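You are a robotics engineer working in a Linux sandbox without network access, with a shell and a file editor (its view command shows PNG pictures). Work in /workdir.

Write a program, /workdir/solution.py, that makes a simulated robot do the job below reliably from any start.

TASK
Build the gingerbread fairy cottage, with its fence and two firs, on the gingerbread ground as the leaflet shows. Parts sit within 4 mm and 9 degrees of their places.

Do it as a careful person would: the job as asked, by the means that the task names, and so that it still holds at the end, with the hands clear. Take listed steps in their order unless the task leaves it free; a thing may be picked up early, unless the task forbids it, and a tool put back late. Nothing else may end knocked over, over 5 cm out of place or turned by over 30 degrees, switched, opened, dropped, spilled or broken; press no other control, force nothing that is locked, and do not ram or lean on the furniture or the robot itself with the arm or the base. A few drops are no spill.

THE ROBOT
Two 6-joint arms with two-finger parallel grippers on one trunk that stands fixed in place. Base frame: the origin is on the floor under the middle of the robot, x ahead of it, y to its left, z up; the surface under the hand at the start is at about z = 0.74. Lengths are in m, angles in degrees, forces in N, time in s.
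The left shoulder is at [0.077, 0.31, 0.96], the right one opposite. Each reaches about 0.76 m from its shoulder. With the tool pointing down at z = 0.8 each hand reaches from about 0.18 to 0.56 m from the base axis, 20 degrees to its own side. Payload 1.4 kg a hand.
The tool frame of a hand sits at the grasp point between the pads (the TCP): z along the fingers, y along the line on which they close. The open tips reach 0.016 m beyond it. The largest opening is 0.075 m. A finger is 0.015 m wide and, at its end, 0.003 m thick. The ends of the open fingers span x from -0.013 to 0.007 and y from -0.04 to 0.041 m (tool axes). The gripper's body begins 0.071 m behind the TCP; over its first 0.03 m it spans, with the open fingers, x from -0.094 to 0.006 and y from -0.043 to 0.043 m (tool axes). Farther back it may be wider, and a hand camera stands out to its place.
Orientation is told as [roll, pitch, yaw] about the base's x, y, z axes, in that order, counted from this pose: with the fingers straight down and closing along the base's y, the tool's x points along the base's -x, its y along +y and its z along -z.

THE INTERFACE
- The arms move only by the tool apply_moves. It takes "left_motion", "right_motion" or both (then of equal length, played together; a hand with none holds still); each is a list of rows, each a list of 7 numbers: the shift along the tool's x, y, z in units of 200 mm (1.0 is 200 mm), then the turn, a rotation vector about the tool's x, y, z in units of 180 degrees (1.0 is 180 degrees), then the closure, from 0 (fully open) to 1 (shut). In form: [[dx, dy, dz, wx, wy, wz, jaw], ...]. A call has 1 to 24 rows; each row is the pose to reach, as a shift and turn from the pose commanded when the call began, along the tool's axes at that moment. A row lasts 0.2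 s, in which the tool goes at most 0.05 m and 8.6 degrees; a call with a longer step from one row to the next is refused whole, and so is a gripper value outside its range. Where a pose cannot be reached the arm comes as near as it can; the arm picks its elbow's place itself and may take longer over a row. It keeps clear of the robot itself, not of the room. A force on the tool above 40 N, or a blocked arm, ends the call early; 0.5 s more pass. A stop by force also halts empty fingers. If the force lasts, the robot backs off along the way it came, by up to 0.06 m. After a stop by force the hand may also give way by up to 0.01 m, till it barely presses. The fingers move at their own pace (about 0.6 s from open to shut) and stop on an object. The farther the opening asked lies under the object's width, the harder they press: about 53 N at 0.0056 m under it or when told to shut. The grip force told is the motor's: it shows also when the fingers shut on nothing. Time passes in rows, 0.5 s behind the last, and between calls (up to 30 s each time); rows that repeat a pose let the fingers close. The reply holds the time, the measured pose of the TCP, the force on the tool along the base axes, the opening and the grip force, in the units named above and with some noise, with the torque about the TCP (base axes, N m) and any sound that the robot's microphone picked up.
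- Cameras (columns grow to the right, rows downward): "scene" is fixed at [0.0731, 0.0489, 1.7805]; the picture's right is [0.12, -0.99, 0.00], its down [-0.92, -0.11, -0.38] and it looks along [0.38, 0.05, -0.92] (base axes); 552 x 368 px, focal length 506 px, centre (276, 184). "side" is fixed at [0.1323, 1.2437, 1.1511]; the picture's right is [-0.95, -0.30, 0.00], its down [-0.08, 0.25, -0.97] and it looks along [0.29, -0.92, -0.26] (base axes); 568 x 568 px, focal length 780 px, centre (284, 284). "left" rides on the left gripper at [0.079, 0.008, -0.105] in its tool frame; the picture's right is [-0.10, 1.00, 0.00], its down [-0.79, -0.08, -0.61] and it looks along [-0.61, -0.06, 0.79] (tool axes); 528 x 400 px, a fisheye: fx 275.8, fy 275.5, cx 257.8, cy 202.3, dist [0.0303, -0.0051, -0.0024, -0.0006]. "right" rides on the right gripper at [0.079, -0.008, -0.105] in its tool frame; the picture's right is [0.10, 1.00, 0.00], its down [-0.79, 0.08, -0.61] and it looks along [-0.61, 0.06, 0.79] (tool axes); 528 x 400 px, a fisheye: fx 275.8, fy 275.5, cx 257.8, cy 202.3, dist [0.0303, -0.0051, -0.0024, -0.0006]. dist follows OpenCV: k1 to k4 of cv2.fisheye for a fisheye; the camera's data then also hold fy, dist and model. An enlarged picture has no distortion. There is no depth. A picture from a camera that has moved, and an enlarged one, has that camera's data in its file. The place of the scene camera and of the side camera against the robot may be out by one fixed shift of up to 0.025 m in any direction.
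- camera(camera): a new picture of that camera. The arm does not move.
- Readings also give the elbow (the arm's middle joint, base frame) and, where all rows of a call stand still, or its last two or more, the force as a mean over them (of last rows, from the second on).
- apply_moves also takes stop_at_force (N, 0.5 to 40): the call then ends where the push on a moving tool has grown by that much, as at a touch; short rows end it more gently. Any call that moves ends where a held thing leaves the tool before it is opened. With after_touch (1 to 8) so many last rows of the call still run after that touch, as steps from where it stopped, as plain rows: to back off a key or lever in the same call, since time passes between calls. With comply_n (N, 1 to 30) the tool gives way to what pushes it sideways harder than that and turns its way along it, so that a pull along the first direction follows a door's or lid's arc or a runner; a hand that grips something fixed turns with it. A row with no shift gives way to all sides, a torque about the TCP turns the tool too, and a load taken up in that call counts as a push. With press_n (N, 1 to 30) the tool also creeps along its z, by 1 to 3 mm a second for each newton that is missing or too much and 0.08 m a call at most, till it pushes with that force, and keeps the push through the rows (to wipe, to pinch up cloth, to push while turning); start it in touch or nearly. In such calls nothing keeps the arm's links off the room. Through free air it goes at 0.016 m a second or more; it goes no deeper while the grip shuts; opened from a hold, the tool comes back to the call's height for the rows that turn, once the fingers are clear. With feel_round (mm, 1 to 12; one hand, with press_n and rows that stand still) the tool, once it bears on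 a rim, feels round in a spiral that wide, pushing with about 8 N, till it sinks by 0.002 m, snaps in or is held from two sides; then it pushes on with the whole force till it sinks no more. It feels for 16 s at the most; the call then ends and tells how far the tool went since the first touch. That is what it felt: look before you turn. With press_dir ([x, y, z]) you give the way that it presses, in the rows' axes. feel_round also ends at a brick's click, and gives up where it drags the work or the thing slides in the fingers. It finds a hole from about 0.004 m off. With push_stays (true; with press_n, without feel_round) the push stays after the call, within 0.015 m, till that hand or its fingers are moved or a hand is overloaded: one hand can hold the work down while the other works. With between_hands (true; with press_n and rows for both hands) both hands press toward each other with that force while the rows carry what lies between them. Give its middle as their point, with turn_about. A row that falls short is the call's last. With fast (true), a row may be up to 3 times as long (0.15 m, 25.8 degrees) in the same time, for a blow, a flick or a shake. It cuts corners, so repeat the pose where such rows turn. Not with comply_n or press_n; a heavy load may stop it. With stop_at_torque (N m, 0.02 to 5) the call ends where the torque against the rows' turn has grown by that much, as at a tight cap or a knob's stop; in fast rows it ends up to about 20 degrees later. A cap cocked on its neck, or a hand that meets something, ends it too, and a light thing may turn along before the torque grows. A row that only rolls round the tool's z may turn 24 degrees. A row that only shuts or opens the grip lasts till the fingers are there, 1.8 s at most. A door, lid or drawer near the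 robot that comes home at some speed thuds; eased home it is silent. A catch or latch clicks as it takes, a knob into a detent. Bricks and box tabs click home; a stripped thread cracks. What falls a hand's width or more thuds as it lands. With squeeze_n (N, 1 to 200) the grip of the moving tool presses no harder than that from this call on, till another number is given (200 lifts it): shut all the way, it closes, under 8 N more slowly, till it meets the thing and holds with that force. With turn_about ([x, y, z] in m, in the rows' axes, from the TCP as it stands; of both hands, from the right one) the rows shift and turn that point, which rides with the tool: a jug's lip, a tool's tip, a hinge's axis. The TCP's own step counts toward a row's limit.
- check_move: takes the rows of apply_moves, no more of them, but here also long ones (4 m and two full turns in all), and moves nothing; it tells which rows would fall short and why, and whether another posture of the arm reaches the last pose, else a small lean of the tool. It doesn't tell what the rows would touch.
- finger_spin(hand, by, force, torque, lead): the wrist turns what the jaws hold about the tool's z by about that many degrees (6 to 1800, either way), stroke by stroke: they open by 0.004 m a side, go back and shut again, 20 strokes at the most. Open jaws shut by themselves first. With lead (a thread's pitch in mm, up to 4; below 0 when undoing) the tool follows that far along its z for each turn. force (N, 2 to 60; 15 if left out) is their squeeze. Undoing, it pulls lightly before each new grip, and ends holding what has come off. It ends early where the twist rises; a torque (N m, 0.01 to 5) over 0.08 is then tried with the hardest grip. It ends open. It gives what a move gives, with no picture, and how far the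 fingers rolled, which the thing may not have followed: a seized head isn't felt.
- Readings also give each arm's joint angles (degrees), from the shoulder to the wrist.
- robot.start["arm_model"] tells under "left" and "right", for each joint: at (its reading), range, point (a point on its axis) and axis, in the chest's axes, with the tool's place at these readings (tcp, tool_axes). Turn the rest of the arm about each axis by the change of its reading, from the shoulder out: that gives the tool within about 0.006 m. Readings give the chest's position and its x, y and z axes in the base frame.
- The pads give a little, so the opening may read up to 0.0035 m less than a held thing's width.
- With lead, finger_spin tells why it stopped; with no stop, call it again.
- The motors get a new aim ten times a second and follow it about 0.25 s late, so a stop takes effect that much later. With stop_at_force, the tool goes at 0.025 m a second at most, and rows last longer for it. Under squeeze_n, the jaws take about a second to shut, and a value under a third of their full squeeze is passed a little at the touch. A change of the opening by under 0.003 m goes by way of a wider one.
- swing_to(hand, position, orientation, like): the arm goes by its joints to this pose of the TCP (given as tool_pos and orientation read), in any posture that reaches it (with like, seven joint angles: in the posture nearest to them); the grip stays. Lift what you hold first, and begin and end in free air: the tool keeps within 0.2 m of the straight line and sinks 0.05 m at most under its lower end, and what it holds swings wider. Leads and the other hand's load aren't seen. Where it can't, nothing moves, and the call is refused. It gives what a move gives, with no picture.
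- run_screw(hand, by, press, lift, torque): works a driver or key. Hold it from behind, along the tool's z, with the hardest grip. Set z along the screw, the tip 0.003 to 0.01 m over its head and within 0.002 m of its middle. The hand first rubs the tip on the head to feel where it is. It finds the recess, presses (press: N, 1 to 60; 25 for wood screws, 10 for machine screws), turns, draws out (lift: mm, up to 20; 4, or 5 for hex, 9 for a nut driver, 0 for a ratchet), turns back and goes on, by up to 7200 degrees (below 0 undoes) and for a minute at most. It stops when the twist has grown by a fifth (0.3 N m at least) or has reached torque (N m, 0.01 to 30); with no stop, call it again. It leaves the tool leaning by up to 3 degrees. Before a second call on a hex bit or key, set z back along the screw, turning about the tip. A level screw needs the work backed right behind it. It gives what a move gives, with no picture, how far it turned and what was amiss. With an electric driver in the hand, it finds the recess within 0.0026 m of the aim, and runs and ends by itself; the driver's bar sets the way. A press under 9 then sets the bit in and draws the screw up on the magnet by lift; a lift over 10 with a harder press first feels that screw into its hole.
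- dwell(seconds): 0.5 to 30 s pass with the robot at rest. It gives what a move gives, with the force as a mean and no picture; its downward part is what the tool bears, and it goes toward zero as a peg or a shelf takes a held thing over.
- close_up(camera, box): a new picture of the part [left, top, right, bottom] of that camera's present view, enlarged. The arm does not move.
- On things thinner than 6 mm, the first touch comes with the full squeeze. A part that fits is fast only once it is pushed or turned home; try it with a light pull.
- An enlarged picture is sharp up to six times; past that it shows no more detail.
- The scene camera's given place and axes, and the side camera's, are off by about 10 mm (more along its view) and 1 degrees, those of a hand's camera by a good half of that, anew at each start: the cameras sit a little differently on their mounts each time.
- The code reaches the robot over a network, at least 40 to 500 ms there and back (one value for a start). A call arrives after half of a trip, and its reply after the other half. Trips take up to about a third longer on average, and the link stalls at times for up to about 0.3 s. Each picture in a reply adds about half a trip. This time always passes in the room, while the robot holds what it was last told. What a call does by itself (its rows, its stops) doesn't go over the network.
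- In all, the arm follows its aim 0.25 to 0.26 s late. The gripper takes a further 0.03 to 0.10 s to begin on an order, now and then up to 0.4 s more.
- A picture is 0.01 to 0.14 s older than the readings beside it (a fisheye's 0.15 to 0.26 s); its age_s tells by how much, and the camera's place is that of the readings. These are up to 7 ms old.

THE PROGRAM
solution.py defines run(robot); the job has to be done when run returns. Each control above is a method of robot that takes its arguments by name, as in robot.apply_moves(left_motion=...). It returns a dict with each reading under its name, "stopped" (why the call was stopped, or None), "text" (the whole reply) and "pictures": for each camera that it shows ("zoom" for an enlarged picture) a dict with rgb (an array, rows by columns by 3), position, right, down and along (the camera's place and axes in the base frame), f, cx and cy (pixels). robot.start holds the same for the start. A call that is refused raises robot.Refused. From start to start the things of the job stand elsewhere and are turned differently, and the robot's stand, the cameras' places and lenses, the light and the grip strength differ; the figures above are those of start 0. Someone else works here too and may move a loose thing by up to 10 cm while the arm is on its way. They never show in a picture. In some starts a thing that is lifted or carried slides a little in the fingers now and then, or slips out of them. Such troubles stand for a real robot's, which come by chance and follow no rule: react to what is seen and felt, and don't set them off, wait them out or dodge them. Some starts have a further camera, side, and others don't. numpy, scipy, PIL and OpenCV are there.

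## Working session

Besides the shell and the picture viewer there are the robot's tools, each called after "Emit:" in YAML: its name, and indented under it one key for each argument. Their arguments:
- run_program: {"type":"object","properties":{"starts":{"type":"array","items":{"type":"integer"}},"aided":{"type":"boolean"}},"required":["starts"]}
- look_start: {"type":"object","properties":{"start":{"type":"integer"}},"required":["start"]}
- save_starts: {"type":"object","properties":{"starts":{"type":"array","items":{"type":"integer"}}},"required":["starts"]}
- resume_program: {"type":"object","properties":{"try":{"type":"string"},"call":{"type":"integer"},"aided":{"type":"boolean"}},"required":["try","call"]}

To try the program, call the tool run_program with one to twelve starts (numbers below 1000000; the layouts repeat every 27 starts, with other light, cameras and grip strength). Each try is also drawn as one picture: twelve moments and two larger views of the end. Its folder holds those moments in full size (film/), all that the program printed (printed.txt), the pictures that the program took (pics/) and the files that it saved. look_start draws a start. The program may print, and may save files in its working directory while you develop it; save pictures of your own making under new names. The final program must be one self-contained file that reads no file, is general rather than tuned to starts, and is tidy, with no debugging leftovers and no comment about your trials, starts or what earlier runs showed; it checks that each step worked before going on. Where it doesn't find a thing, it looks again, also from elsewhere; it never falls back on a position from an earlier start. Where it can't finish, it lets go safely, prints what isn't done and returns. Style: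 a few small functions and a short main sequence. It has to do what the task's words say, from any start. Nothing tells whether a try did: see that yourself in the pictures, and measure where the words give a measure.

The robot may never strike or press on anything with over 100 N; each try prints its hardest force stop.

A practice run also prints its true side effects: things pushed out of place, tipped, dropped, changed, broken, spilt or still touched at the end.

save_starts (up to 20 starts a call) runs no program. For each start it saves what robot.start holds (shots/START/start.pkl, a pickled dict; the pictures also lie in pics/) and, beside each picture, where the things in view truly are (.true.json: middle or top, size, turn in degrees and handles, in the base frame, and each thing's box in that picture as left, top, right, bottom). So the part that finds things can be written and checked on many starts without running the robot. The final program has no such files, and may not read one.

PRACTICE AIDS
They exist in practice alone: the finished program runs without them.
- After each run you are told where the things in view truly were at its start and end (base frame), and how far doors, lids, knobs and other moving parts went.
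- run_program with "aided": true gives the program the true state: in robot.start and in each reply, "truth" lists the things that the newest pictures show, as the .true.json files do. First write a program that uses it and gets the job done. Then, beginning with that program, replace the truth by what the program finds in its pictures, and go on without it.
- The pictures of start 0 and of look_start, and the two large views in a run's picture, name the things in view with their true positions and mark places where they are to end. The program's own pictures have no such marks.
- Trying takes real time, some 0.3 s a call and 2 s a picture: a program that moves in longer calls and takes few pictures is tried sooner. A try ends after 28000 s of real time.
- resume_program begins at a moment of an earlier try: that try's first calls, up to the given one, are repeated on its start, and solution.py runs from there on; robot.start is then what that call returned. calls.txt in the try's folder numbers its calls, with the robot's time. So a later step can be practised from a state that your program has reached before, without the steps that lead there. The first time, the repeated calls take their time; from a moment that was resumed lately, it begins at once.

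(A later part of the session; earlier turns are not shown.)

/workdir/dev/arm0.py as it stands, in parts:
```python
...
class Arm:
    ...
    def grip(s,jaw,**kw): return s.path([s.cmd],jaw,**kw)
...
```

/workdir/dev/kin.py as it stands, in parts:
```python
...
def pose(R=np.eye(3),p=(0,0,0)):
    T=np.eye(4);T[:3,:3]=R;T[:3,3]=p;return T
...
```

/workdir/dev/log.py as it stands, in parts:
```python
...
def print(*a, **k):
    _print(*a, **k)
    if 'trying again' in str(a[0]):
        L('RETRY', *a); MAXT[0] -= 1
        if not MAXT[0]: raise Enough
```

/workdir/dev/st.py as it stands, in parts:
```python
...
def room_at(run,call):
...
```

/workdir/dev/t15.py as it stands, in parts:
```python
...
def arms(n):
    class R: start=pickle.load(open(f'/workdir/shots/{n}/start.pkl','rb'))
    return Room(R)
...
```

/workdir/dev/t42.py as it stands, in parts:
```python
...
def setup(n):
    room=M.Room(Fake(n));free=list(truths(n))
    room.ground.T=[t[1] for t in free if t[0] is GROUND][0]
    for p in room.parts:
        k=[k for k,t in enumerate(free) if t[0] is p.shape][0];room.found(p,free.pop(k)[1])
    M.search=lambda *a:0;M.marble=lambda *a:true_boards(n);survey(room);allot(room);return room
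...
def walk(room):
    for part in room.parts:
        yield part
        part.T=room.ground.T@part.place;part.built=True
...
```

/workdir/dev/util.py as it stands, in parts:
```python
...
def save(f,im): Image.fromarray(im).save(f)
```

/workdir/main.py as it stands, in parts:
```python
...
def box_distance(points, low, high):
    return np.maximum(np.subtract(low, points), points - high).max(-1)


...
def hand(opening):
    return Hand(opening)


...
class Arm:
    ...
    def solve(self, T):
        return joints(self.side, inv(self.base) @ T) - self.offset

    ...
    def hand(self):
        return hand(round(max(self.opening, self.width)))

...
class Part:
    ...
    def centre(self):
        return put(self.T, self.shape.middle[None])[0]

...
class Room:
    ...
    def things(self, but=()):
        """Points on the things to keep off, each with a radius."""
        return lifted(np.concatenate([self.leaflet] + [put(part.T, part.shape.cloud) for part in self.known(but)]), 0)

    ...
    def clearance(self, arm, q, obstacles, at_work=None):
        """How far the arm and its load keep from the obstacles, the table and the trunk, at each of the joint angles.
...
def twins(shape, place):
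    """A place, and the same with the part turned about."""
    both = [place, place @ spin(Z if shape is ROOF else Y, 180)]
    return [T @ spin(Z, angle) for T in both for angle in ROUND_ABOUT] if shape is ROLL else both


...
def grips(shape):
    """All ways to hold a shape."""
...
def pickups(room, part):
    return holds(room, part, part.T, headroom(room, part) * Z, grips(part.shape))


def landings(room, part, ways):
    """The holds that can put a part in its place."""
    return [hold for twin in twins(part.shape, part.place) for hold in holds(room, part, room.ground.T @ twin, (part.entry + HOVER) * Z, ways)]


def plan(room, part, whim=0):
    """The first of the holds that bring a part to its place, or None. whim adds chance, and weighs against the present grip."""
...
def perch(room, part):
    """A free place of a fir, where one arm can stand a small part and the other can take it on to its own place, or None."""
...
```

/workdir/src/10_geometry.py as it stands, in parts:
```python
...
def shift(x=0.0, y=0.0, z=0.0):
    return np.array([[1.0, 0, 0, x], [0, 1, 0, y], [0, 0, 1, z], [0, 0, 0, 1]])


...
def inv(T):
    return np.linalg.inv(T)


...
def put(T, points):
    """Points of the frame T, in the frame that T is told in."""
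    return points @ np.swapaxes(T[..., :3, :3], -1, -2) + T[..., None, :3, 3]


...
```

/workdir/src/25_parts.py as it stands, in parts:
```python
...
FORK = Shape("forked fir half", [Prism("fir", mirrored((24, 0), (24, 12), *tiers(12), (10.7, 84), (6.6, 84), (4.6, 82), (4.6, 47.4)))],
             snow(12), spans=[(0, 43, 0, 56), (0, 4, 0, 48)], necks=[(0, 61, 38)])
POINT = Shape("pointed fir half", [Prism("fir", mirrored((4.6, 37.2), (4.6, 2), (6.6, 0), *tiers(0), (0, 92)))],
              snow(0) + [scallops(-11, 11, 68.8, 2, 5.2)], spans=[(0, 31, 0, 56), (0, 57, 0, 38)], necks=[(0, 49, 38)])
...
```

```bash
cd /workdir; cat src/40_arm.py src/50_room.py
```

```text
# ---------------------------------------------------------------- the arms

LIMITS = np.array([[-148, 173], [-88, 118], [34, 175], [-88, 88], [2, 178], [-118, 118]])
UPPER_ARM, FOREARM, KINK = 264, np.hypot(245, 60), np.arctan2(60, 245)
DOWN = spin(Y, 180)
WIDEST = 75
STICK = np.array([0.6, 1, 1.2, 1, 0.9, 0.9])  # how far each joint's aim has to move before the joint follows
LAG = np.array([0.08, 0.3, 0.1, 0.1, 0.2, 0.12])  # how far a slowly moving joint trails its aim


def chain(side, q):
    """The frames of shoulder, elbow, forearm's end, wrist and tool at the joint angles q."""
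    q = np.moveaxis(q, -1, 0)
    shoulder = shift(60, 300 * side, 960) @ spin(Z, -side * q[0]) @ shift(20) @ spin(Y, q[1])
    elbow = shoulder @ shift(z=UPPER_ARM) @ spin(Y, q[2])
    bend = elbow @ shift(-60, 0, 245) @ spin(Y, q[3])
    wrist = bend @ shift(z=74) @ spin(X, side * (90 - q[4]))
    return shoulder, elbow, bend, wrist, wrist @ spin(Z, -side * q[5]) @ shift(44, 0, 166.5)


def joints(side, T):
    """The joint angles for tool poses; too far a pose gives a straight elbow."""
    x, y, z = np.moveaxis(put(T, np.array([[-44, 0, -166.5]]))[..., 0, :] - (60, 300 * side, 960), -1, 0)
    turn = np.arctan2(y, x)
    R = spin(Z, -np.degrees(turn)) @ T
    pitch = np.arctan2(R[..., 0, 2], R[..., 2, 2]) % (2 * np.pi)
    lean, roll = np.arcsin(-R[..., 1, 2].clip(-1, 1)), np.arctan2(R[..., 1, 0], R[..., 1, 1])
    out, up = np.hypot(x, y) - 20 - 74 * np.sin(pitch), z - 74 * np.cos(pitch)
    fold = np.arccos(((out ** 2 + up ** 2 - UPPER_ARM ** 2 - FOREARM ** 2) / (2 * UPPER_ARM * FOREARM)).clip(-1, 1))
    lift = np.arctan2(out, up) - np.arctan2(FOREARM * np.sin(fold), UPPER_ARM + FOREARM * np.cos(fold))
    angles = -side * turn, lift, fold + KINK, pitch - lift - fold - KINK, np.pi / 2 - side * lean, -side * roll
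    return np.degrees(np.stack(angles, -1))


def ease(q):
    """How many degrees the joints keep from their limits."""
    return np.minimum(q - LIMITS[:, 0], LIMITS[:, 1] - q).min(-1)


def box_distance(points, low, high):
    return np.maximum(np.subtract(low, points), points - high).max(-1)


class Hand:
    """The shape of a gripper with its camera, in the tool's frame."""
    middle, radius, covers = np.array([0, 0, -95]), 135, ()
    corners = np.r_[grid((-97, 7), (-45, 45), (-69, -100)), grid((65, 110), (-25, 25), (-95, -150)),
                    grid((-76, -12), (-32, 32), (-205,))]

    def __init__(self, opening):
        self.opening = opening
        self.tips = grid((-7, 7), (-opening / 2 - 3, opening / 2 + 3), (16,))

    def distance(self, points):
        x, y, z = np.moveaxis(points, -1, 0)
        side, back = np.abs(y) - self.opening / 2, np.interp(z, (-62, -47, -26, 16), (-95, -65, -41, -7))
        finger = np.max([x - 7, 0.75 * (back - x), z - 16, -71 - z, -side, side - 3 - 0.15 * (16 - z)], 0)
        motor = np.max([np.hypot(x + 44, y) - 32, z + 100, -205 - z], 0)
        boxes = [box_distance(points, *ends) for ends in (((-97, -45, -100), (7, 45, -69)),
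                 ((65, -25, -150), (110, 25, -95)), ((-44, -15, -145), (65, 15, -120)))]
        return np.min([finger, motor, *boxes], 0)

    def cloud(self):
        points = grid(np.arange(-97, 112, 8), np.arange(-56, 57, 8), np.arange(-200, 17, 8))
        fingers = grid((-6, 6), (-self.opening / 2 - 2, self.opening / 2 + 2), np.arange(16, -40, -5))
        return np.r_[points[np.abs(self.distance(points) + 3) < 4], self.tips, fingers]


@functools.cache
def hand(opening):
    return Hand(opening)


def camera_pose(picture):
    T = pose(np.multiply(picture["position"], 1000))
    T[:3, :3] = Rotation.from_matrix(np.transpose([picture[k] for k in ("right", "down", "along")])).as_matrix()
    return T


class Arm:
    """One arm. q is what its motors read and aim is what they were last told; T is where the tool truly is."""

    def __init__(self, robot, name):
        self.robot, self.name, self.side = robot, name, 1 if name == "left" else -1
        self.offset, self.base, self.cast = np.zeros(6), np.eye(4), np.zeros(2)
        self.load = self.grasp = None
        self.bound = np.zeros((0, 4, 4))  # poses of the tool that it is about to take
        self.read(robot.start)
        self.aim, self.opening = self.q, self.width
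        self.lens = robot.start["pictures"][name]
        self.mount = self.told_mount = inv(self.T) @ camera_pose(self.lens)

    def told(self, q):
        return chain(self.side, q)[-1]

    def tool(self, q):
        return self.base @ self.told(q + self.offset)

    def solve(self, T):
        return joints(self.side, inv(self.base) @ T) - self.offset

    @property
    def T(self):
        return self.tool(self.q)

    @property
    def hand(self):
        return hand(round(max(self.opening, self.width)))

    @property
    def grip(self):
        return Grip(self.load.shape, self.grasp, max(self.width + 1, 7), gap=6)

    def balls(self, q):
        """The middles of balls of 50 mm radius that cover the links."""
        _, elbow, bend, wrist, _ = (self.base @ link for link in chain(self.side, q + self.offset))
        return np.concatenate([put(elbow, np.array([[0, 0, -90], [0, 0, 0], [-60, 0, 70], [-60, 0, 150]])),
                               put(bend, np.array([[0, 0, 0], [-60, 0, 74]])), put(wrist, np.zeros((1, 3)))], -2)

    def call(self, control, **arguments):
        try:
            return getattr(self.robot, control)(**arguments)
        except self.robot.Refused as refusal:
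            raise Trouble(f"the {self.name} arm refused: {refusal}") from refusal

    def read(self, reply):
        told = pose(np.multiply(reply[self.name + "_tool_pos"], 1000))
        told[:3, :3] = Rotation.from_euler("xyz", reply[self.name + "_orientation"], degrees=True).as_matrix()
        self.note(told @ DOWN)
        self.width, self.squeeze = reply[self.name + "_width"] * 1000, reply[self.name + "_finger_force"]

    def note(self, told):
        self.q = joints(self.side, told)
        if self.load:
            self.load.T = self.T @ inv(self.grasp)

    def anchor(self):
        """Tells the arm to stay where it is, so that its aim is known."""
        self.aim, T = self.q, self.told(self.q)
        angles = Rotation.from_matrix((T @ inv(DOWN))[:3, :3]).as_euler("xyz", degrees=True)
        self.read(self.call("swing_to", hand=self.name, position=(T[:3, 3] / 1000).tolist(), orientation=angles.tolist()))

    def effort(self, path):
        """How much of a row each step from the present aim along the joint angles takes at full pace."""
        path = np.r_[[self.aim], path]
        T = self.told(path)
        steps = gap(T[:-1], T[1:])
        return np.max([norm(steps[:, :3]) / 46, norm(steps[:, 3:]) / 8, np.abs(np.diff(path, axis=0)).max(1) / 12], 0)

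    def play(self, path, **options):
        """Plays joint angles, one set to a row unless the step is too long."""
        path = np.concatenate([np.linspace(a, b, int(0.96 * rows) + 2)[1:] for a, b, rows in zip([self.aim, *path], path, self.effort(path))])
        for part in np.array_split(path, -(-len(path) // 24)):
            steps = gap(self.told(self.aim), self.told(part)) / (200, 200, 200, 180, 180, 180)
            rows = np.c_[steps, np.full(len(steps), np.clip(1 - self.opening / WIDEST, 0, 1))]
            reply = self.call("apply_moves", **{self.name + "_motion": rows.tolist()}, **options)
            self.aim = part[-1]
            self.read(reply)
            halted = reply["stopped"] or next((key for key in reply if "out of reach" in key), None)
            if halted:
                self.read(self.call("dwell", seconds=2))
                self.anchor()
            if self.load and self.squeeze < (1 if halted else 0.4):
                lost, self.load = self.load, None
                raise Trouble(f"the {lost.shape.name} slipped out of the {self.name} hand")
            if halted:
                raise Trouble(f"the {self.name} arm was stopped: {halted}")

    def follow(self, path, pace=1.0, rest=0):
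        """Goes along close-set joint angles, starting and ending gently."""
        marks = np.r_[0, np.cumsum(self.effort(path) + 1e-9)]
        rows = np.cumsum([0.5] + [1] * int(marks[-1] / pace) + [0.5] + [0] * rest)
        self.play(np.transpose([np.interp(rows / rows[-1] * marks[-1], marks, column) for column in np.r_[[self.aim], path].T]))

    def slide(self, T, pace=0.6, rest=0):
        """Takes the tool straight to the pose, or as far as the joints allow."""
        start = self.tool(self.aim)
        path = self.solve(start @ nudge(np.linspace(0, gap(start, T), 12)))
        possible = np.logical_and.accumulate(ease(path) >= min(ease(self.aim) - 0.1, 0))
        self.follow(path[possible], pace, rest)
        if not possible.all():
            raise Trouble(f"the {self.name} arm is at the end of its reach")

    def stroke(self, start, end, beyond, trim):
        """Goes slowly from start to end and some mm beyond, so that every joint arrives with its friction taken up.

        trim is added to the joints' aim. Gives how far beyond the end the tool got, and the joints' miss apart from that.
        """
        way = unit(end[:3, 3] - start[:3, 3])
        first, last, far = self.solve(np.array([start, end, pose(way * beyond) @ end]))
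        sense = np.where(last - first > -0.02, 1, -1)
        first -= sense * np.maximum(0, STICK - 0.6 * np.abs(last - first))
        self.play(np.r_[[first], np.linspace(first, last, 8), np.linspace(last, far, 4)[1:]] + sense * LAG + trim)
        passed = way @ (self.T - end)[:3, 3]
        return passed, self.solve(pose(way * passed) @ end) - self.q

    def jaws(self, opening, rows=1):
        self.opening = opening
        self.play([self.aim] * rows)

    def clasp(self, width, force):
        """Shuts the fingers gently and only a little beyond the width, for the parts crush. Tells if they hold something.

        Where a part yields under them, the call ends early and is repeated.
        """
        for opening in width - 3, width - 3.6:
            self.opening = opening
            for _ in range(3):
                with contextlib.suppress(Trouble):
                    self.play([self.aim] * 10, squeeze_n=force)
                    break
            if self.squeeze > 0.3 * force:
                return self.width < width + 3
            self.jaws(width + 6)
        return False

    def photo(self, target, radius):
        """An enlarged picture of a ball of space."""
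        x, y, z = put(inv(self.T @ self.mount), target[None])[0]
        size = np.array(self.lens["rgb"].shape[1::-1])
        spot = self.lens["f"] * np.arctan2(np.hypot(x, y), z) * unit(np.array([x, y])) + (self.lens["cx"], self.lens["cy"])
        half = np.clip(self.lens["f"] * np.arctan2(radius, norm(np.array([x, y, z]))), 40, 190)
        spot = spot.clip(half, size - half)
        box = np.r_[spot - half, spot + half].round().tolist()
        picture = self.call("close_up", camera=self.name, box=box)["pictures"]["zoom"]
        self.note(camera_pose(picture) @ inv(self.told_mount))
        return picture
# ---------------------------------------------------------------- moving among the things

REST = np.array([-35, -10, 85, 80, 90, -30.0])
MARGIN = 18  # how far an arm keeps from things on its way


class Part:
    """A thing with its pose T, which is None while it is not found, and the place and entry that it is given."""

    def __init__(self, shape, T=None):
        self.shape, self.T, self.squash = shape, T, FIRM
        self.place, self.entry, self.built = None, 0, False

    @property
    def centre(self):
        return put(self.T, self.shape.middle[None])[0]

    @property
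    def on_table(self):
        return put(self.T, self.shape.cloud)[:, 2].min() < TABLE + 4


def keeps_off(shape, poses, obstacles):
    """How far a shape keeps from the obstacles in each of its poses, up to 40 mm."""
    middles = put(poses, shape.middle[None])[:, 0]
    reach = shape.radius + 40 + obstacles[:, 3]
    close = box_distance(obstacles[:, :3], middles.min(0), middles.max(0)) < reach
    obstacles, reach = obstacles[close], reach[close]
    which, point = np.nonzero(norm(obstacles[:, :3] - middles[:, None]) < reach)
    local = np.einsum("ni,nij->nj", obstacles[point, :3] - poses[which, :3, 3], poses[which, :3, :3])
    least = np.full(len(poses), 40.0)
    np.minimum.at(least, which, shape.distance(local) - obstacles[point, 3])
    return least


def leg(a, b):
    return np.linspace(a, b, int(np.abs(b - a).max() / 2) + 2)


def connect(start, goal, advance):
    """Postures that lead from start to goal, or None: trees grow from both ends, with less and less margin, until they meet."""
    trees, target = ([[start]], [[goal]]), goal
    for turn in range(600):
        for tree in trees[::(-1) ** turn]:
            branch = min(tree, key=lambda branch: norm(branch[-1] - target))
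            target = advance(branch[-1], target, max(MARGIN - turn / 25, MARGIN / 2))
            tree.append(branch + [target])
        if np.array_equal(trees[0][-1][-1], trees[1][-1][-1]):
            return trees[0][-1] + trees[1][-1][-2::-1]
        aloft = RANDOM.uniform(0.3, min(0.8 + turn / 10, 3)) * RANDOM.normal((0, -14, -3, 6, 0, 0), (8, 10, 12, 10, 10, 10))
        target = np.clip(start + np.clip(RANDOM.uniform(-0.3, 1.3), 0, 1) * (goal - start) + aloft, *(LIMITS + (8, -8)).T)
    return None


class Room:
    """The two arms and what is known to stand about."""

    def __init__(self, robot):
        self.arms = Arm(robot, "left"), Arm(robot, "right")
        self.ground, self.parts = Part(GROUND), [Part(shape) for step in LEAFLET for shape, _, _ in step]
        self.leaflet = self.racks = self.boards = np.zeros((0, 3))  # points on them
        self.table = None  # the corners of the part of it that is known
        self.handled = False  # from then on parts may be dented, or lie as they fell

    @property
    def floor(self):
        """Nothing unknown stands higher than this."""
        lost = [part.shape for part in self.parts if part.T is None and part.shape not in (ROOF, ROLL)]
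        return max([LAWN + 7] + [RACK + shape.cloud[:, 1].max() for shape in lost])

    def fence_off_leaflet(self):
        """Notes the nearest place where the leaflet can stand, leaning back behind the ground and the parts."""
        y, up = grid(self.ground.T[1, 3] + np.arange(-250, 451, 20), np.arange(0, 270, 20)).T
        foot = put(self.ground.T, grid((-160, 160), (-110, 110), (0,)))[:, 0].max() + 10 + 0 * y
        for part in self.known():
            foot = np.maximum(foot, (np.abs(y - part.centre[1]) < 150) * (put(part.T, part.shape.cloud)[:, 0].max() + 40))
        self.leaflet = np.c_[foot + 0.45 * up, y, TABLE + up]

    def other(self, arm):
        return self.arms[arm is self.arms[0]]

    def free_arm(self, y):
        """The arm for that side of the table, or the other if it holds something."""
        arm = self.arms[int(y < 40)]
        return self.other(arm) if arm.load else arm

    def holder(self, part):
        return next((arm for arm in self.arms if arm.load is part), None)

    def known(self, but=()):
        return [part for part in self.parts if part.T is not None and part not in but]

    def blockers(self, but=()):
        return [(part.shape, part.T) for part in (self.ground, *self.parts) if part.T is not None and part not in but]

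    def found(self, part, T):
        """Notes a part's pose. What is built moves with the ground."""
        if part is self.ground and part.T is not None:
            for other in self.known():
                other.T = T @ inv(part.T) @ other.T if other.built else other.T
        if part.shape is ROLL and not self.holder(part):
            T = T @ spin(Z, np.degrees(np.arctan2(-T[2, 0], T[2, 1])))
        part.T = T
        if self.holder(part):
            self.holder(part).grasp = inv(T) @ self.holder(part).T

    def things(self, but=()):
        """Points on the things to keep off, each with a radius."""
        return lifted(np.concatenate([self.leaflet] + [put(part.T, part.shape.cloud) for part in self.known(but)]), 0)

    def limbs(self, arm):
        """The same for an arm, as it stands and where it is bound."""
        poses = np.r_[[arm.T], arm.bound]
        return np.r_[lifted(put(poses, arm.hand.cloud).reshape(-1, 3), 0), lifted(arm.balls(arm.solve(poses)).reshape(-1, 3), 50)]

    def obstacles(self, arm):
        return np.r_[self.things(but=[arm.load]), self.limbs(self.other(arm))]

    def clearance(self, arm, q, obstacles, at_work=None):
        """How far the arm and its load keep from the obstacles, the table and the trunk, at each of the joint angles.

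        Given a hand at_work, it is told for that hand without a load, and the fingertips may go low.
        """
        T, balls, gripper = arm.tool(q), arm.balls(q), at_work or arm.hand
        least, outer = keeps_off(gripper, T, obstacles), [gripper.corners] + ([] if at_work else [gripper.tips])
        if arm.load and not at_work:
            outer.append(put(inv(arm.grasp), thin(arm.load.shape.cloud, 80)))
            least = np.minimum(least, keeps_off(arm.load.shape, T @ inv(arm.grasp), obstacles))
        x, y, z = np.moveaxis(put(T, np.concatenate(outer)), -1, 0)
        trunk = np.minimum(np.maximum(x - 150, z - 920), np.hypot(x - 70, np.abs(y) - 300) - 60)
        least = np.minimum(least, np.minimum(z - self.floor, np.minimum(trunk, x - 70)).min(-1))
        least = np.minimum(least, balls[..., 2].min(-1) - 45 - self.floor)
        high = obstacles[obstacles[:, 2] > 830]
        high = np.r_[high[high[:, 3] > 0], thin(high, 150)]
        return np.minimum(least, (norm(balls[:, :, None] - high[:, :3]) - high[:, 3]).min((1, 2), initial=999) - 50)

    def route(self, arm, goal):
        """Joint angles that lead clear of everything to the goal, or None. Near its ends the way may be as tight as they are."""
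        ends, obstacles = np.array([arm.aim, goal]), self.obstacles(arm)
        tight = self.clearance(arm, ends, obstacles) - 2

        def advance(a, b, margin):
            """How far the arm gets from a towards b."""
            path = leg(a, b)
            needed = np.minimum(margin, (tight + norm(path[:, None] - ends) * margin / 36).min(1))
            for k in range(0, len(path), 12):
                blocked = self.clearance(arm, path[k:k + 12], obstacles) < needed[k:k + 12]
                if blocked.any():
                    return path[max(k + blocked.argmax() - 3, 0)]
            return b

        ways = connect(*ends, advance)
        if ways is None:
            return None
        ways, path = [*np.linspace(ways[:-1], ways[1:], 3, endpoint=False, axis=1).reshape(-1, 6), goal], []
        while len(ways) > 1:
            k = next((k for k in range(len(ways) - 1, 1, -1) if advance(ways[0], ways[k], MARGIN) is ways[k]), 1)
            path, ways = [*path, *leg(ways[0], ways[k])], ways[k:]

    def travel(self, arm, goal, rest=0):
        path = self.route(arm, goal)
        other = self.other(arm)
        if path is None and not other.load:
            self.park(other)
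            path = self.route(arm, goal)
        if path is None:
            raise Trouble(f"no free way for the {arm.name} arm")
        arm.follow(path, rest=rest)

    def park(self, arm):
        if norm(arm.aim - REST) > 1:
            path = self.route(arm, REST)
            if path is None:
                raise Trouble(f"no free way back for the {arm.name} arm")
            arm.follow(path)

    def stands(self, arm, target, near, far, count=5000):
        """Random postures from which the arm's camera sees the target clear of its fingers, and the camera's places."""
        heading, dip, roll, up, aside = RANDOM.uniform((0, 95, 0, -24, -22), (360, 180, 360, -12, 22), (count, 5)).T
        camera = (pose(target) @ spin(Z, heading) @ spin(Y, dip) @ pose(np.outer(-RANDOM.uniform(near, far, count), Z))
                  @ spin(Z, roll) @ spin(X, up) @ spin(Y, aside))
        q = arm.solve(camera @ inv(arm.mount))
        fine = (ease(q) > 6) & (np.abs(q[:, 4] - 90) < 65)
        return q[fine], camera[fine, :3, 3]
```

```bash
cd /workdir/dev; cat > t80.py <<'E'
from st import *
def desc(H):
    d=collections.defaultdict(list)
    for h in H:
        if h.grip.width>7: d[f'{h.arm.name[0].upper()}{h.grip.width:.0f}{"n" if h.grip.by_neck else ""}'].append(int(round(np.degrees(np.arctan2(h.grip.T[1,0],-h.grip.T[1,2])))))
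    return {k:sorted(set(v)) for k,v in d.items()}
for run,n in (('036_start33',484),('036_start29',518),('036_start36',485)):
    room=room_at(run,n);print(run,room.ground.T[:2,3],np.degrees(np.arctan2(room.ground.T[1,0],room.ground.T[0,0])))
    for p in room.parts[-2:]:
        print(' at',p.centre,'to',(room.ground.T@p.place)[:3,3])
        print('   S',desc(pickups(room,p)));print('   G',desc(landings(room,p,grips(p.shape))))
room=room_at('036_start33',484);p=room.parts[-2];arm=room.arms[1]
for tw in twins(p.shape,p.place)[:1]:
  for g in grips(p.shape):
    if g.by_neck:
        T=room.ground.T@tw@g.T
        q=arm.solve(np.array([T,shift(z=85)@T]))
        print(int(round(np.degrees(np.arctan2(g.T[1,0],-g.T[1,2])))),q[0].round(),q[1].round(),room.clearance(arm,q,room.things(but=[p]),hand(50)))
E
python3 t80.py
```

```text
036_start33 [356.   84.9] -161.1247816376695
 at [ 533.2 -173.4  788.1] to [248.7  95.8 761.9]
   S {'R38n': [-45, -36, -27, -18]}
   G {'L38n': [9, 18]}
 at [ 561.4 -274.   791.7] to [282.9   5.  761.9]
   S {'R38n': [-45, -36, -27, -18]}
   G {'L38n': [-9, 0, 9], 'R38n': [-9, 0]}
036_start29 [361.4 132.2] -178.93982552201874
 at [ 588.5 -121.5  787.6] to [262.6 175.4 762.1]
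   S {'R38n': [-45, -36, -27]}
   G {'L38n': [0, 9, 18]}
 at [ 604.7 -228.5  789.7] to [267.4  78.4 761.8]
   S {'R38n': [-45, -36, -27]}
   G {'L38n': [0, 9], 'R38n': [0, 9]}
036_start36 [352.7 -16.8] 10.148452853531357
 at [ 423.9 -369.6  791.4] to [437.1  51.2 764.2]
   S {'R38n': [-45, -36, -27, -18, -9, 0, 9, 18]}
   G {'L38n': [-18, -9, 0]}
 at [ 437.6 -268.1  791. ] to [457.1 -43.8 764.2]
   S {'R38n': [-45, -36, -27, -18, -9, 0, 9]}
   G {'R38n': [-18, -9]}
-45 [ 71.  28. 113.  13. 124.  46.] [ 71.  19. 105.  31. 124.  46.] [-65.2 -19.1]
-45 [  54.   82.   14.  129.   66. -150.] [  54.   74.   14.  138.   66. -151.] [-19.8  14.6]
-36 [ 68.  30. 105.  25. 116.  46.] [ 67.  23.  95.  42. 116.  46.] [-50.7  -1.3]
-36 [  56.   80.   14.  123.   69. -145.] [  56.   71.   14.  132.   69. -146.] [-17.3  28.5]
-27 [ 65.  34.  96.  37. 109.  46.] [ 65.  28.  85.  53. 109.  46.] [-45.2  11.2]
-27 [  58.   62.   47.   99.   73. -141.] [  58.   68.   14.  125.   73. -141.] [-10.6  40. ]
-18 [ 62.  39.  86.  48. 102.  45.] [ 62.  35.  74.  64. 102.  45.] [-36.4  26.4]
-18 [  60.   51.   65.   84.   78. -137.] [  60.   50.   48.  102.   78. -137.] [ 7.3 40. ]
-9 [60. 46. 75. 59. 96. 44.] [60. 42. 61. 76. 96. 44.] [-16.4  40. ]
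-9 [  63.   44.   78.   71.   84. -133.] [  62.   40.   65.   88.   84. -133.] [ 4.4 40. ]
0 [58. 54. 61. 71. 90. 42.] [57. 53. 44. 90. 90. 42.] [ 1.9 40. ]
0 [  65.   38.   89.   59.   90. -130.] [  65.   33.   77.   76.   90. -130.] [-7.6 40. ]
9 [56. 65. 42. 86. 84. 40.] [ 56.  69.  14. 110.  84.  40.] [18. 40.]
9 [  68.   34.   98.   48.   97. -128.] [  68.   28.   88.   65.   97. -128.] [-17.4  40. ]
18 [ 54.  81.  14. 106.  80.  37.] [ 54.  72.  14. 115.  80.  37.] [10.7 40. ]
18 [  71.   32.  106.   37.  104. -126.] [  71.   24.   97.   54.  104. -126.] [-27.6  27.9]
27 [ 53.  83.  14. 112.  75.  34.] [ 53.  75.  14. 121.  75.  34.] [-5.2 35.7]
27 [  74.   30.  113.   27.  112. -125.] [  73.   21.  105.   44.  112. -125.] [-42.9  10.1]
36 [ 52.  86.  14. 118.  71.  30.] [ 51.  78.  14. 126.  71.  30.] [-28.6  35.7]
36 [  76.   31.  119.   15.  120. -125.] [  76.   19.  112.   33.  120. -125.] [-50.   -8.8]
45 [ 51.  89.  14. 124.  68.  27.] [ 50.  81.  14. 132.  68.  27.] [-33.2  10.1]
45 [  79.   33.  124.    3.  128. -126.] [  79.   20.  119.   21.  128. -126.] [-54.3 -28.3]
```

```bash
cd /workdir/dev; cat > t81.py <<'E'
from t42 import *
import copy
_g=grips
M.grips=lambda s:[g for g in _g(s) if g.width>7 and g.by_neck] if s in(FORK,POINT) else _g(s)
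for n in map(int,sys.argv[1:]):
    room0=setup(n);T=room0.ground.T;print(n,'G',T[:2,3],'yaw',round(np.degrees(np.arctan2(T[1,0],T[0,0]))),[p.centre[:2] for p in room0.parts[-4:]])
    for x in range(460,330,-25):
        row=f'  {x} '
        for y in range(160,-101,-32):
            room=copy.copy(room0);room.ground,*room.parts=map(copy.copy,(room0.ground,*room0.parts))
            pull=np.array([x-T[0,3],y-T[1,3],0]);ok=box_distance(put(inv(pose(pull)@T),room.racks)[:,:2],(-160,-110),(160,110)).min()>22
            room.ground.T=pose(pull)@T;s=''
            for part in walk(room):
                if part.shape in(FORK,POINT): s+='D' if plan(room,part) else 'p' if perch(room,part) is not None else '.'
            row+=s+(' ' if ok else '#')
        print(row,flush=True)
E
time (python3 t81.py 0 2 3 > /tmp/a.txt & python3 t81.py 6 9 7 > /tmp/b.txt; wait); echo "      160  128  96   64   32   0    -32  -64  -96"; cat /tmp/a.txt /tmp/b.txt
```

```text
      160  128  96   64   32   0    -32  -64  -96
0 G [470.  77.] yaw -9 [array([ 490., -267.]), array([ 500., -163.]), array([ 540., -271.]), array([ 550., -168.])]
  460 .... .D.. .D.. .D.. .D.. DD..#.D..#DD..#DD.D#
  435 pD.. pD.. pD.. DD.. DD.. DD..#DD.D#DD.D#D..D#
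  410 pD.. pD.. DD.. DD.. DD.. DD.D#DD.D#DD.D#DDDD#
  385 pD.. DD.. DD.. DD.. DD.D DD.D#DD.D#DDDD#DDDD#
  360 DD.. DD.. DD.. DDpD DDpD DD.D#DDDD#DDDD#DDDD#
  335 DD.. DD.. DDpD DDpD DDpD DDDD#DDDD#DDDD#DDDD#
2 G [537. 172.] yaw -176 [array([ 537., -135.]), array([ 552., -238.]), array([ 586., -128.]), array([ 602., -231.])]
  460 DDpD DDDD DDDD DDDD DDDD DDDD#.D.D#.D.D#.D.D#
  435 DDpD DDpD DDDD DDDD DDDD DDDD#.DDD#.D.D#.D.D#
  410 DD.. DD.. DD.. DD.. DD.. DD..#.D..#.D..#.D..#
  385 DD.. DD.. DD.. DD.. DD.. DD..#DD..#.D..#.D..#
  360 DD.. DD.. DD.. DD.. DD.. DD..#DD..#.D..#.D..#
  335 DD.. DD.. DD.. DD.. DD.. DD..#DD..#.D..#.D..#
3 G [470. 125.] yaw 11 [array([ 493., -234.]), array([ 501., -130.]), array([ 543., -237.]), array([ 550., -134.])]
  460 .D.. .D.. .D.. .D.. .D..#.D..#....#....#....#
  435 .D.. .D.. .D.. .D.. .D.. .D..#.D..#....#D..D#
  410 .D.. .D.. .D.. .D.. .D.. DD..#DD.D#DD.D#DDDD#
  385 .D.. .D.. pD.. pD.. DD.. DD.D#DD.D#DDDD#DDDD#
  360 pD.. pD.. DD.. DD.. DDpD DD.D#DDDD#DDDD#DDDD#
  335 pD.. pD.. DD.. DDpD DDpD DDpD#DDDD#DDDD#DDDD#
6 G [402.  57.] yaw -165 [array([ 479., -190.]), array([ 509., -290.]), array([ 527., -176.]), array([ 557., -276.])]
  460 DDDD#DDDD DDDD DDDD DDDD DDDD DDDD#DDDD#.D.D#
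  435 DDpD#DDDD DDDD DDDD DDDD DDDD DDDD#DDDD#.D.D#
  410 DDpD#DDDD DDDD DDDD DDDD DDDD DDDD DDDD#.D.D#
  385 DDpD#DDpD#DDDD DDDD DDDD DDDD DDDD DDDD#.D.D#
  360 DDpD#DDpD DDpD DDpD DDpD DDpD DDpD DDpD#.DpD#
  335 DD..#DD.. DD.. DD.. DD.. DD.. DD.. DD..#DD..#
9 G [359. -22.] yaw 11 [array([ 375., -365.]), array([ 389., -262.]), array([ 424., -372.]), array([ 438., -269.])]
  460 ....#....#.... .... .... .... .... .... ....#
  435 ....#....#.... .... .... .... .... D... DD.D#
  410 ....#....#.... .... pD.. DD.. DD.D DD.D DDDD#
  385 ....#....#pD.. pD.. DD.. DD.D DD.D DDDD DDDD#
  360 pD..#pD..#DD.. DD.. DDpD DD.D DDDD DDDD DDDD#
  335 pD..#pD..#DD.. DDpD DDpD DDpD DDDD DDDD DDDD#
7 G [495.  99.] yaw -95 [array([ 508., -138.]), array([ 508., -242.]), array([ 558., -138.]), array([ 558., -242.])]
  460 DDDD DDDD DDDD DDDD#DDDD#DDDD#DDDD#DDDD#...D#
  435 DDDD DDDD DDDD DDDD#DDDD#DDDD#DDDD#DDDD#.DDD#
  410 DDDD DDDD DDDD DDDD#DDDD#DDDD#DDDD#DDDD#DDDD#
  385 DDDD DDDD DDDD DDDD#DDDD#DDDD#DDDD#DDDD#DDDD#
  360 DDDD DDDD DDDD DDDD#DDDD#DDDD#DDDD#DDDD#DDDD#
  335 DDDD DDDD DDDD DDDD DDDD#DDDD#DDDD#DDDD#DDDD#
real	0m52.902s
user	1m38.848s
sys	0m0.277s
```

```bash
cd /workdir; for r in 27 29 30 33 34 35 36 37; do echo "== $r"; ./lg 036_start$r "STATE surveyed" 400 | grep "seated ridge\|TRUE.*ridg" | sed 's/TRUE.*ridg/T/; s/seated ridge roll//' | awk '{$2="";$1=""; print}' | uniq | head -12 | tr '\n' ';'; echo; done; ./lg 036_start34 "STATE built pointed" 150 | grep -A22 "seated ridge roll False" | uniq | head -30
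```

```text
== 27
  True [0 5.4 -0.2 -0.5 -0.5 -0.];  True [-0.6 1.5 0.1 -0.1 -0.1 -0.];  T[0 2 0.]t80;  T[0 1 0.]t80;  T[0 1 0.]t79;  True [-1.1 1.2 1.3 -0.1 0.3 -0.];
== 29
  False [-1.9 3.2 -3.1 0.6 -1.3 -0.];  True [-1.4 3.5 -2.3 0.5 -0.5 -0.];  True [-1.2 1.2 -1.3 0.4 0.1 0.];  T[0 0 0.]t12;  T[0 0 0.]t11;  T[0 1 0.]t11;
== 30
  True [0.6 4.5 -0.3 0.3 -0.1 -0.];  True [-0.2 2.5 -0.5 -0.1 0.5 0.];  T[0 0 0.]t7;  T[0 0 0.]t10;  T[0 0 0.]t11;  T[1 1 0.]t11;  T[1 0 0.]t11;  True [-0.5 0.1 -0.2 0.2 0.6 0.];
== 33
  False [-2.8 2.3 -1.9 -0.1 -0.5 -0.];  False [-2.8 2.2 -1.7 -0.2 -0.6 0.];  False [-2.8 2.3 -1.7 -0.2 -0.6 0.];  True [-2.3 3 -1.3 0 -0.2 -0.];  True [1.6 1.7 -1.6 0.5 -0.6 0.];  T[1 -1 0.]t122;  T[1 -1 0.]t123;
== 34
  True [-0.3 5.2 -2 0.3 -0.2 0.];  True [0.7 1.5 -1.9 -0.1 -0.7 0.];  T[1 2 0.]t27;  T[1 2 0.]t28;  T[1 2 0.]t34;  False [0.4 2.3 -3.1 -0.8 -0.8 -0.];  False [0.5 1.8 -3 -0.6 -0.7 -0.];  True [-0.5 2.2 0.6 -0.1 0.1 -0.];  True [1.5 1.7 1.2 -1.5 -0.6 0.];  T[1 0 -1.]t66;
== 35
  True [-1.2 5 -1.7 0.2 -0.3 -0.];  True [-0.3 1.2 -1.4 -0.3 -0.2 0.];  T[-1 1 0.]t27;  T[-1 1 0.]t28;  T[-1 1 0.]t32;  T[-1 1 0.]t33;  T[-1 1 0.]t34;  True [-0.3 1.5 -1.5 -0.3 -0.4 0.];
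== 36
  True [-0.7 4.3 -1.4 0.3 -0.3 -0.];  True [0.4 0.6 -1 -0.1 0.4 -0.];  T[0 0 0.]t13;  T[0 -1 0.]t11;  T[0 -1 0.]t10;  True [1.2 1.2 -1.1 -0.2 0.3 -0.];
== 37
  True [-1 4.2 -0.2 -0.1 -0.1 0.];  True [-0.1 0.8 0.1 -0.3 0 0.];  T[0 0 0.]t13;  T[0 0 0.]t11;  T[1 0 0.]t11;  T[0 0 0.]t10;  T[0 0 0.]t11;  True [0.6 1 0.9 -0.2 -0.1 -0.];
 569 1188 seated ridge roll False [0.4 2.3 -3.1 -0.8 -0.8 -0.]
 571 1195 measure True [571, 569, 567] ridge roll [0.41 0.84 0.76] moved [0 0 0.2 0.1 0 0.] ground [0.57 0.74 0.6] moved [-0.1 -0.2 0.5 -0.1 0 0.]
 571 1195 seated ridge roll False [0.5 1.8 -3 -0.6 -0.7 -0.]
 571 1195 plan ridge roll left w13 tips [0 -2.6 -0.7] z [0 -0.97 -0.26] cost 2.5;
 574 1206 measure True [571, 569, 567, 574] ridge roll [0.44 0.84 0.76 0.82] moved [-0.2 -1.6 0.1 -0.3 -0.2 -0.]
 577 1212 stroke passed 1.8 sq 24.8/0 tool [0.3 -0.5 1.8 0 0.1 0.1] F [0.6, -1.0, 0.2]
 581 1220 clasp 12 -> 9.6 2.0
 586 1228 measure True [585, 586] ridge roll [0.73 0.69] moved [0.4 -5.2 2.3 0.3 0.4 -3.7] ground [0.59 0.66] moved [-1 0.5 -2.4 0.1 0.1 -0.2]
 588 1233 stroke passed 1.2 sq 9.7/2 load [0 -1.2 0.2 0.1 0.1 -0.1] F [0.6, 0.0, 0.9]
 588 1233 lay_on True [0 1.8 0.2 0.1 0.1 -0.1] F [0.6, 0.0, 0.9]
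 590 1233 measure True [589, 590] ridge roll [0.4 0.76] moved [0.1 0 -0.1 -0.2 0 -0.3] ground [0.63 0.64] moved [0.4 0.4 -0.4 0 0 -0.]
 590 1233 seated ridge roll True [-0.5 2.2 0.6 -0.1 0.1 -0.]
 594 1239 let_go left 50
 596 1239 measure True [595, 596] ridge roll [0.27 0.8] moved [1.9 -0.1 0.8 -1.4 -0.7 0.5] ground [0.64 0.7] moved [-0.1 -0.2 0.3 0 0 -0.]
 596 1239 seated ridge roll True [1.5 1.7 1.2 -1.5 -0.6 0.]
 596 1239 TRUE door[0 -1 0.]t0 wind[1 1 0.]t1 door[0 1 0.]t0 fenc[0 1 0.]t0 wall[1 0 0.]t0 fork[-1 0 0.]t0 poin[0 0 0.]t0 wall[0 0 0.]t0 fork[-1 -1 0.
 596 1239 STATE checked ridge roll
 600 1248 measure True [600, 598] pointed fir half [0.45 0.34] moved [1.9 3.5 1.3 0.6 0 -0.2] ground [0.71 0.63] moved [1.1 2.2 3.4 0 0 -0.1]
 600 1248 seated pointed fir half True [0.1 0.4 -0.6 0.2 0.7 -0.4]
 600 1248 STATE checked pointed fir half
 604 1257 measure True [604, 602] pointed fir half [0.41 0.48] moved [-2 -1.3 -2.2 -0.3 0.2 0.3] ground [0.64 0.69] moved [-1.6 -3.1 -0.2 0 0 0.3]
 604 1257 seated pointed fir half True [0.3 -0.4 -1.8 0.4 0.1 0.]
```

```bash
cd /workdir; ./lg 036_start33 " 560 .*RETRY" 150 | grep -v "measure.*\] ground\|TROUBLE" | head -40; for r in 27 34 36; do grep -B3 -m1 "TROUBLE.*out of reach" runs/036_start$r/log.txt | cut -c1-170; done
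```

```text
 560 1196 RETRY the pointed fir half cannot be made out over its place; trying again
 560 1196 RETRY the pointed fir half could not be put in; trying again
 562 1201 plan pointed fir half 
 562 1201 plan pointed fir half right w38 tips [0 47 -0.4] z [0 -1 0.01] cost 1.3;
 562 1201 plan pointed fir half 
 568 1227 let_go right 44
 568 1227 TRUE door[0 -1 0.]t1 wind[0 0 0.]t0 door[0 1 0.]t0 fenc[0 0 0.]t0 wall[1 0 0.]t0 fork[0 0 0.]t0 wall[1 0 0.]t0 fork[1 0 0.]t0 roof[-1 -1 1.]
 572 1236 measure False [572] pointed fir half [0.02] moved [0 0 0 0 0 -0.]
 574 1241 measure False [574, 572] pointed fir half [0.08 0.06] moved [0 0 0 0 0 -0.]
 576 1246 measure False [576, 574, 572] pointed fir half [0.01 0.07 0.2] moved [0 0 0 0 0 -0.]
 605 1300 pose pointed fir half [605] [384.2 -53 784.9] 0.88 0.36
 607 1304 identify pointed fir half False left 1
 627 1340 identify pointed fir half False left 1
 633 1350 identify pointed fir half False left 1
 635 1355 identify pointed fir half False left 1
 639 1362 identify pointed fir half False left 1
 645 1374 identify pointed fir half False left 1
 647 1377 identify pointed fir half False left 1
 653 1389 identify pointed fir half False left 1
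 655 1394 identify pointed fir half False left 1
 659 1404 identify pointed fir half False left 1
 661 1408 identify pointed fir half False left 1
 667 1420 identify pointed fir half False left 1
 669 1425 identify pointed fir half False left 1
 671 1428 identify pointed fir half False left 1
 675 1438 identify pointed fir half False left 1
 677 1442 identify pointed fir half False left 1
 679 1445 identify pointed fir half False left 1
 683 1452 identify pointed fir half False left 1
 692 1476 identify pointed fir half False left 1
 694 1479 identify pointed fir half False left 1
 698 1491 identify pointed fir half False left 1
 700 1495 identify pointed fir half False left 1
 702 1501 identify pointed fir half False left 1
 702 1501 RETRY the pointed fir half is not to be found; trying again
 706 1513 measure False [706] pointed fir half [0.1] moved [0 0 0 0 0 -0.]
 708 1518 measure False [708, 706] pointed fir half [0.01 0.07] moved [0 0 0 0 0 -0.]
 710 1522 measure False [710, 708, 706] pointed fir half [0.04 0 0.06] moved [0 0 0 0 0 -0.]
 739 1584 identify pointed fir half False left 1
 745 1596 identify pointed fir half False left 1
  98    264 cpu 168   stroke passed -11.2 sq 74.9/0 tool [ -5.6  -1.6 -11.2   1.1  -1.3  -0.4] F [1.4, 1.4, 5.8]
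  99    267 cpu 168   stroke passed -1.1 sq 74.9/0 tool [ 3.2  1.6 -1.1 -0.7  0.5  0.1] F [2.1, 2.4, 1.8]
 100    270 cpu 168   stroke passed -1.0 sq 74.9/0 tool [ 0.6  1.1 -1.  -0.8  0.4  0.2] F [0.6, 1.7, 1.8]
 108    280 cpu 168 tow TROUBLE the right arm was stopped: right hand out of reach, approached as far as the arm can
  80    215 cpu 102   stroke passed -10.2 sq 74.9/0 tool [ -3.2   5.1 -10.2  -1.7  -0.5   0.1] F [-0.4, 0.3, 6.7]
  81    218 cpu 102   stroke passed -1.2 sq 75.0/0 tool [ 1.8 -0.9 -1.2  0.6  0.1 -0.2] F [-0.2, -0.1, 1.2]
  82    221 cpu 103   stroke passed 0.2 sq 75.0/0 tool [ 0.8 -0.7  0.2  0.2  0.3 -0.1] F [1.0, 0.8, 1.2]
  97    238 cpu 103 tow TROUBLE the left arm was stopped: left hand out of reach, approached as far as the arm can
  87    228 cpu 117 measure True [87] ground [0.81] moved [-0.4 -2.2 -0.9 -0.1  0.1 -0.2]
  90    237 cpu 118 measure True [87, 90] ground [0.81 0.66] moved [-1.3  2.3  0.4  0.1 -0.1  0.4]
  93    243 cpu 118   stroke passed 1.8 sq 75.0/0 tool [ 0.1  0.2  1.8 -0.   0.3  0.3] F [-0.6, 1.7, 0.6]
 101    253 cpu 118 tow TROUBLE the left arm was stopped: left hand out of reach, approached as far as the arm can
```

```bash
cd /workdir; python3 -c "
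from PIL import Image
import numpy as np,cv2
a=np.array(Image.open('v/f.png'));f=cv2.GaussianBlur(np.float32(a),(0,0),.8);l=np.log(f+3)
def s(n,x0,y0,x1,y1):
    r=l[y0:y1,x0:x1].reshape(-1,3);print(n,np.percentile(np.c_[r[:,0]-r[:,1],r[:,1]-r[:,2],np.exp(r[:,1])],(15,50,85),axis=0).T.round(2).tolist())
s('top',948,135,968,152);s('mid',935,200,985,207);s('low l',900,245,930,262);s('low r',965,248,995,265);s('fork',1125,100,1160,122);s('lawn',1010,130,1060,137);s('wood',900,280,990,320)
Image.fromarray(a[60:300,860:1220]).resize((1080,720),Image.LANCZOS).save('v/g.png')"; ./lg 036_start33 " 702 .*RETRY" 150 | grep "stroke\|plan\|pose" | head
```

```text
top [[-0.04, -0.03, 0.02], [0.12, 0.19, 2.19], [86.61, 125.51, 161.93]]
mid [[-0.28, -0.21, -0.09], [0.19, 0.39, 0.51], [66.28, 77.83, 117.82]]
low l [[-0.25, -0.21, -0.11], [0.3, 0.4, 0.46], [73.55, 81.98, 95.78]]
low r [[-0.24, -0.15, -0.03], [0.19, 0.3, 0.44], [72.47, 91.01, 117.74]]
fork [[-0.24, -0.23, -0.2], [0.46, 0.49, 0.51], [65.09, 69.83, 72.33]]
lawn [[-0.09, -0.08, -0.07], [0.53, 0.54, 0.55], [129.09, 135.78, 138.55]]
wood [[0.17, 0.17, 0.18], [0.28, 0.3, 0.31], [95.27, 101.24, 109.31]]
 787 1687 pose pointed fir half [783, 787] [348.6 -63.2 747.2] 0.83 0.31
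 789 1692 pose pointed fir half [787, 789] [348.9 -62.3 739.3] 1.15 0.62
 791 1694 plan pointed fir half right w56 tips [0 31 -2.5] z [0 0 -1.] cost 19.6; left w7 tips [16.4 25.6 0.] z [-0.14 -0.99 0.] cost 10.2;
 791 1694 plan pointed fir half right w56 tips [0 31.3 -1.1] z [0 0.26 -0.97] cost 16.6; left w7 tips [-17.4 19.6 0.] z [0.14 -0.99 0.] cost 8.3;
 791 1694 plan pointed fir half left w38 tips [0 49.3 -1.8] z [0 -0.99 -0.16] cost 0.9;
 793 1703 plan pointed fir half right w56 tips [0 31.3 -1.1] z [0 0.26 -0.97] cost 16.6; left w7 tips [-17.4 19.6 0.] z [0.14 -0.99 0.] cost 8.3;
 793 1703 plan pointed fir half right w56 tips [0 31 -2.5] z [0 0 -1.] cost 15.6; left w7 tips [16.4 25.6 0.] z [-0.14 -0.99 0.] cost 7.6;
 793 1703 plan pointed fir half left w38 tips [0 49.3 1.8] z [0 -0.99 0.16] cost 1.3;
 795 1713 plan pointed fir half right w56 tips [0 31.3 -1.1] z [0 0.26 -0.97] cost 15.4; left w7 tips [16.4 25.6 0.] z [-0.14 -0.99 0.] cost 7.6;
 801 1726 stroke passed -5.3 sq 67.4/0 tool [-1 0 -5.3 -0.2 0.1 0.2] F [2.2, -0.2, 4.5]
```

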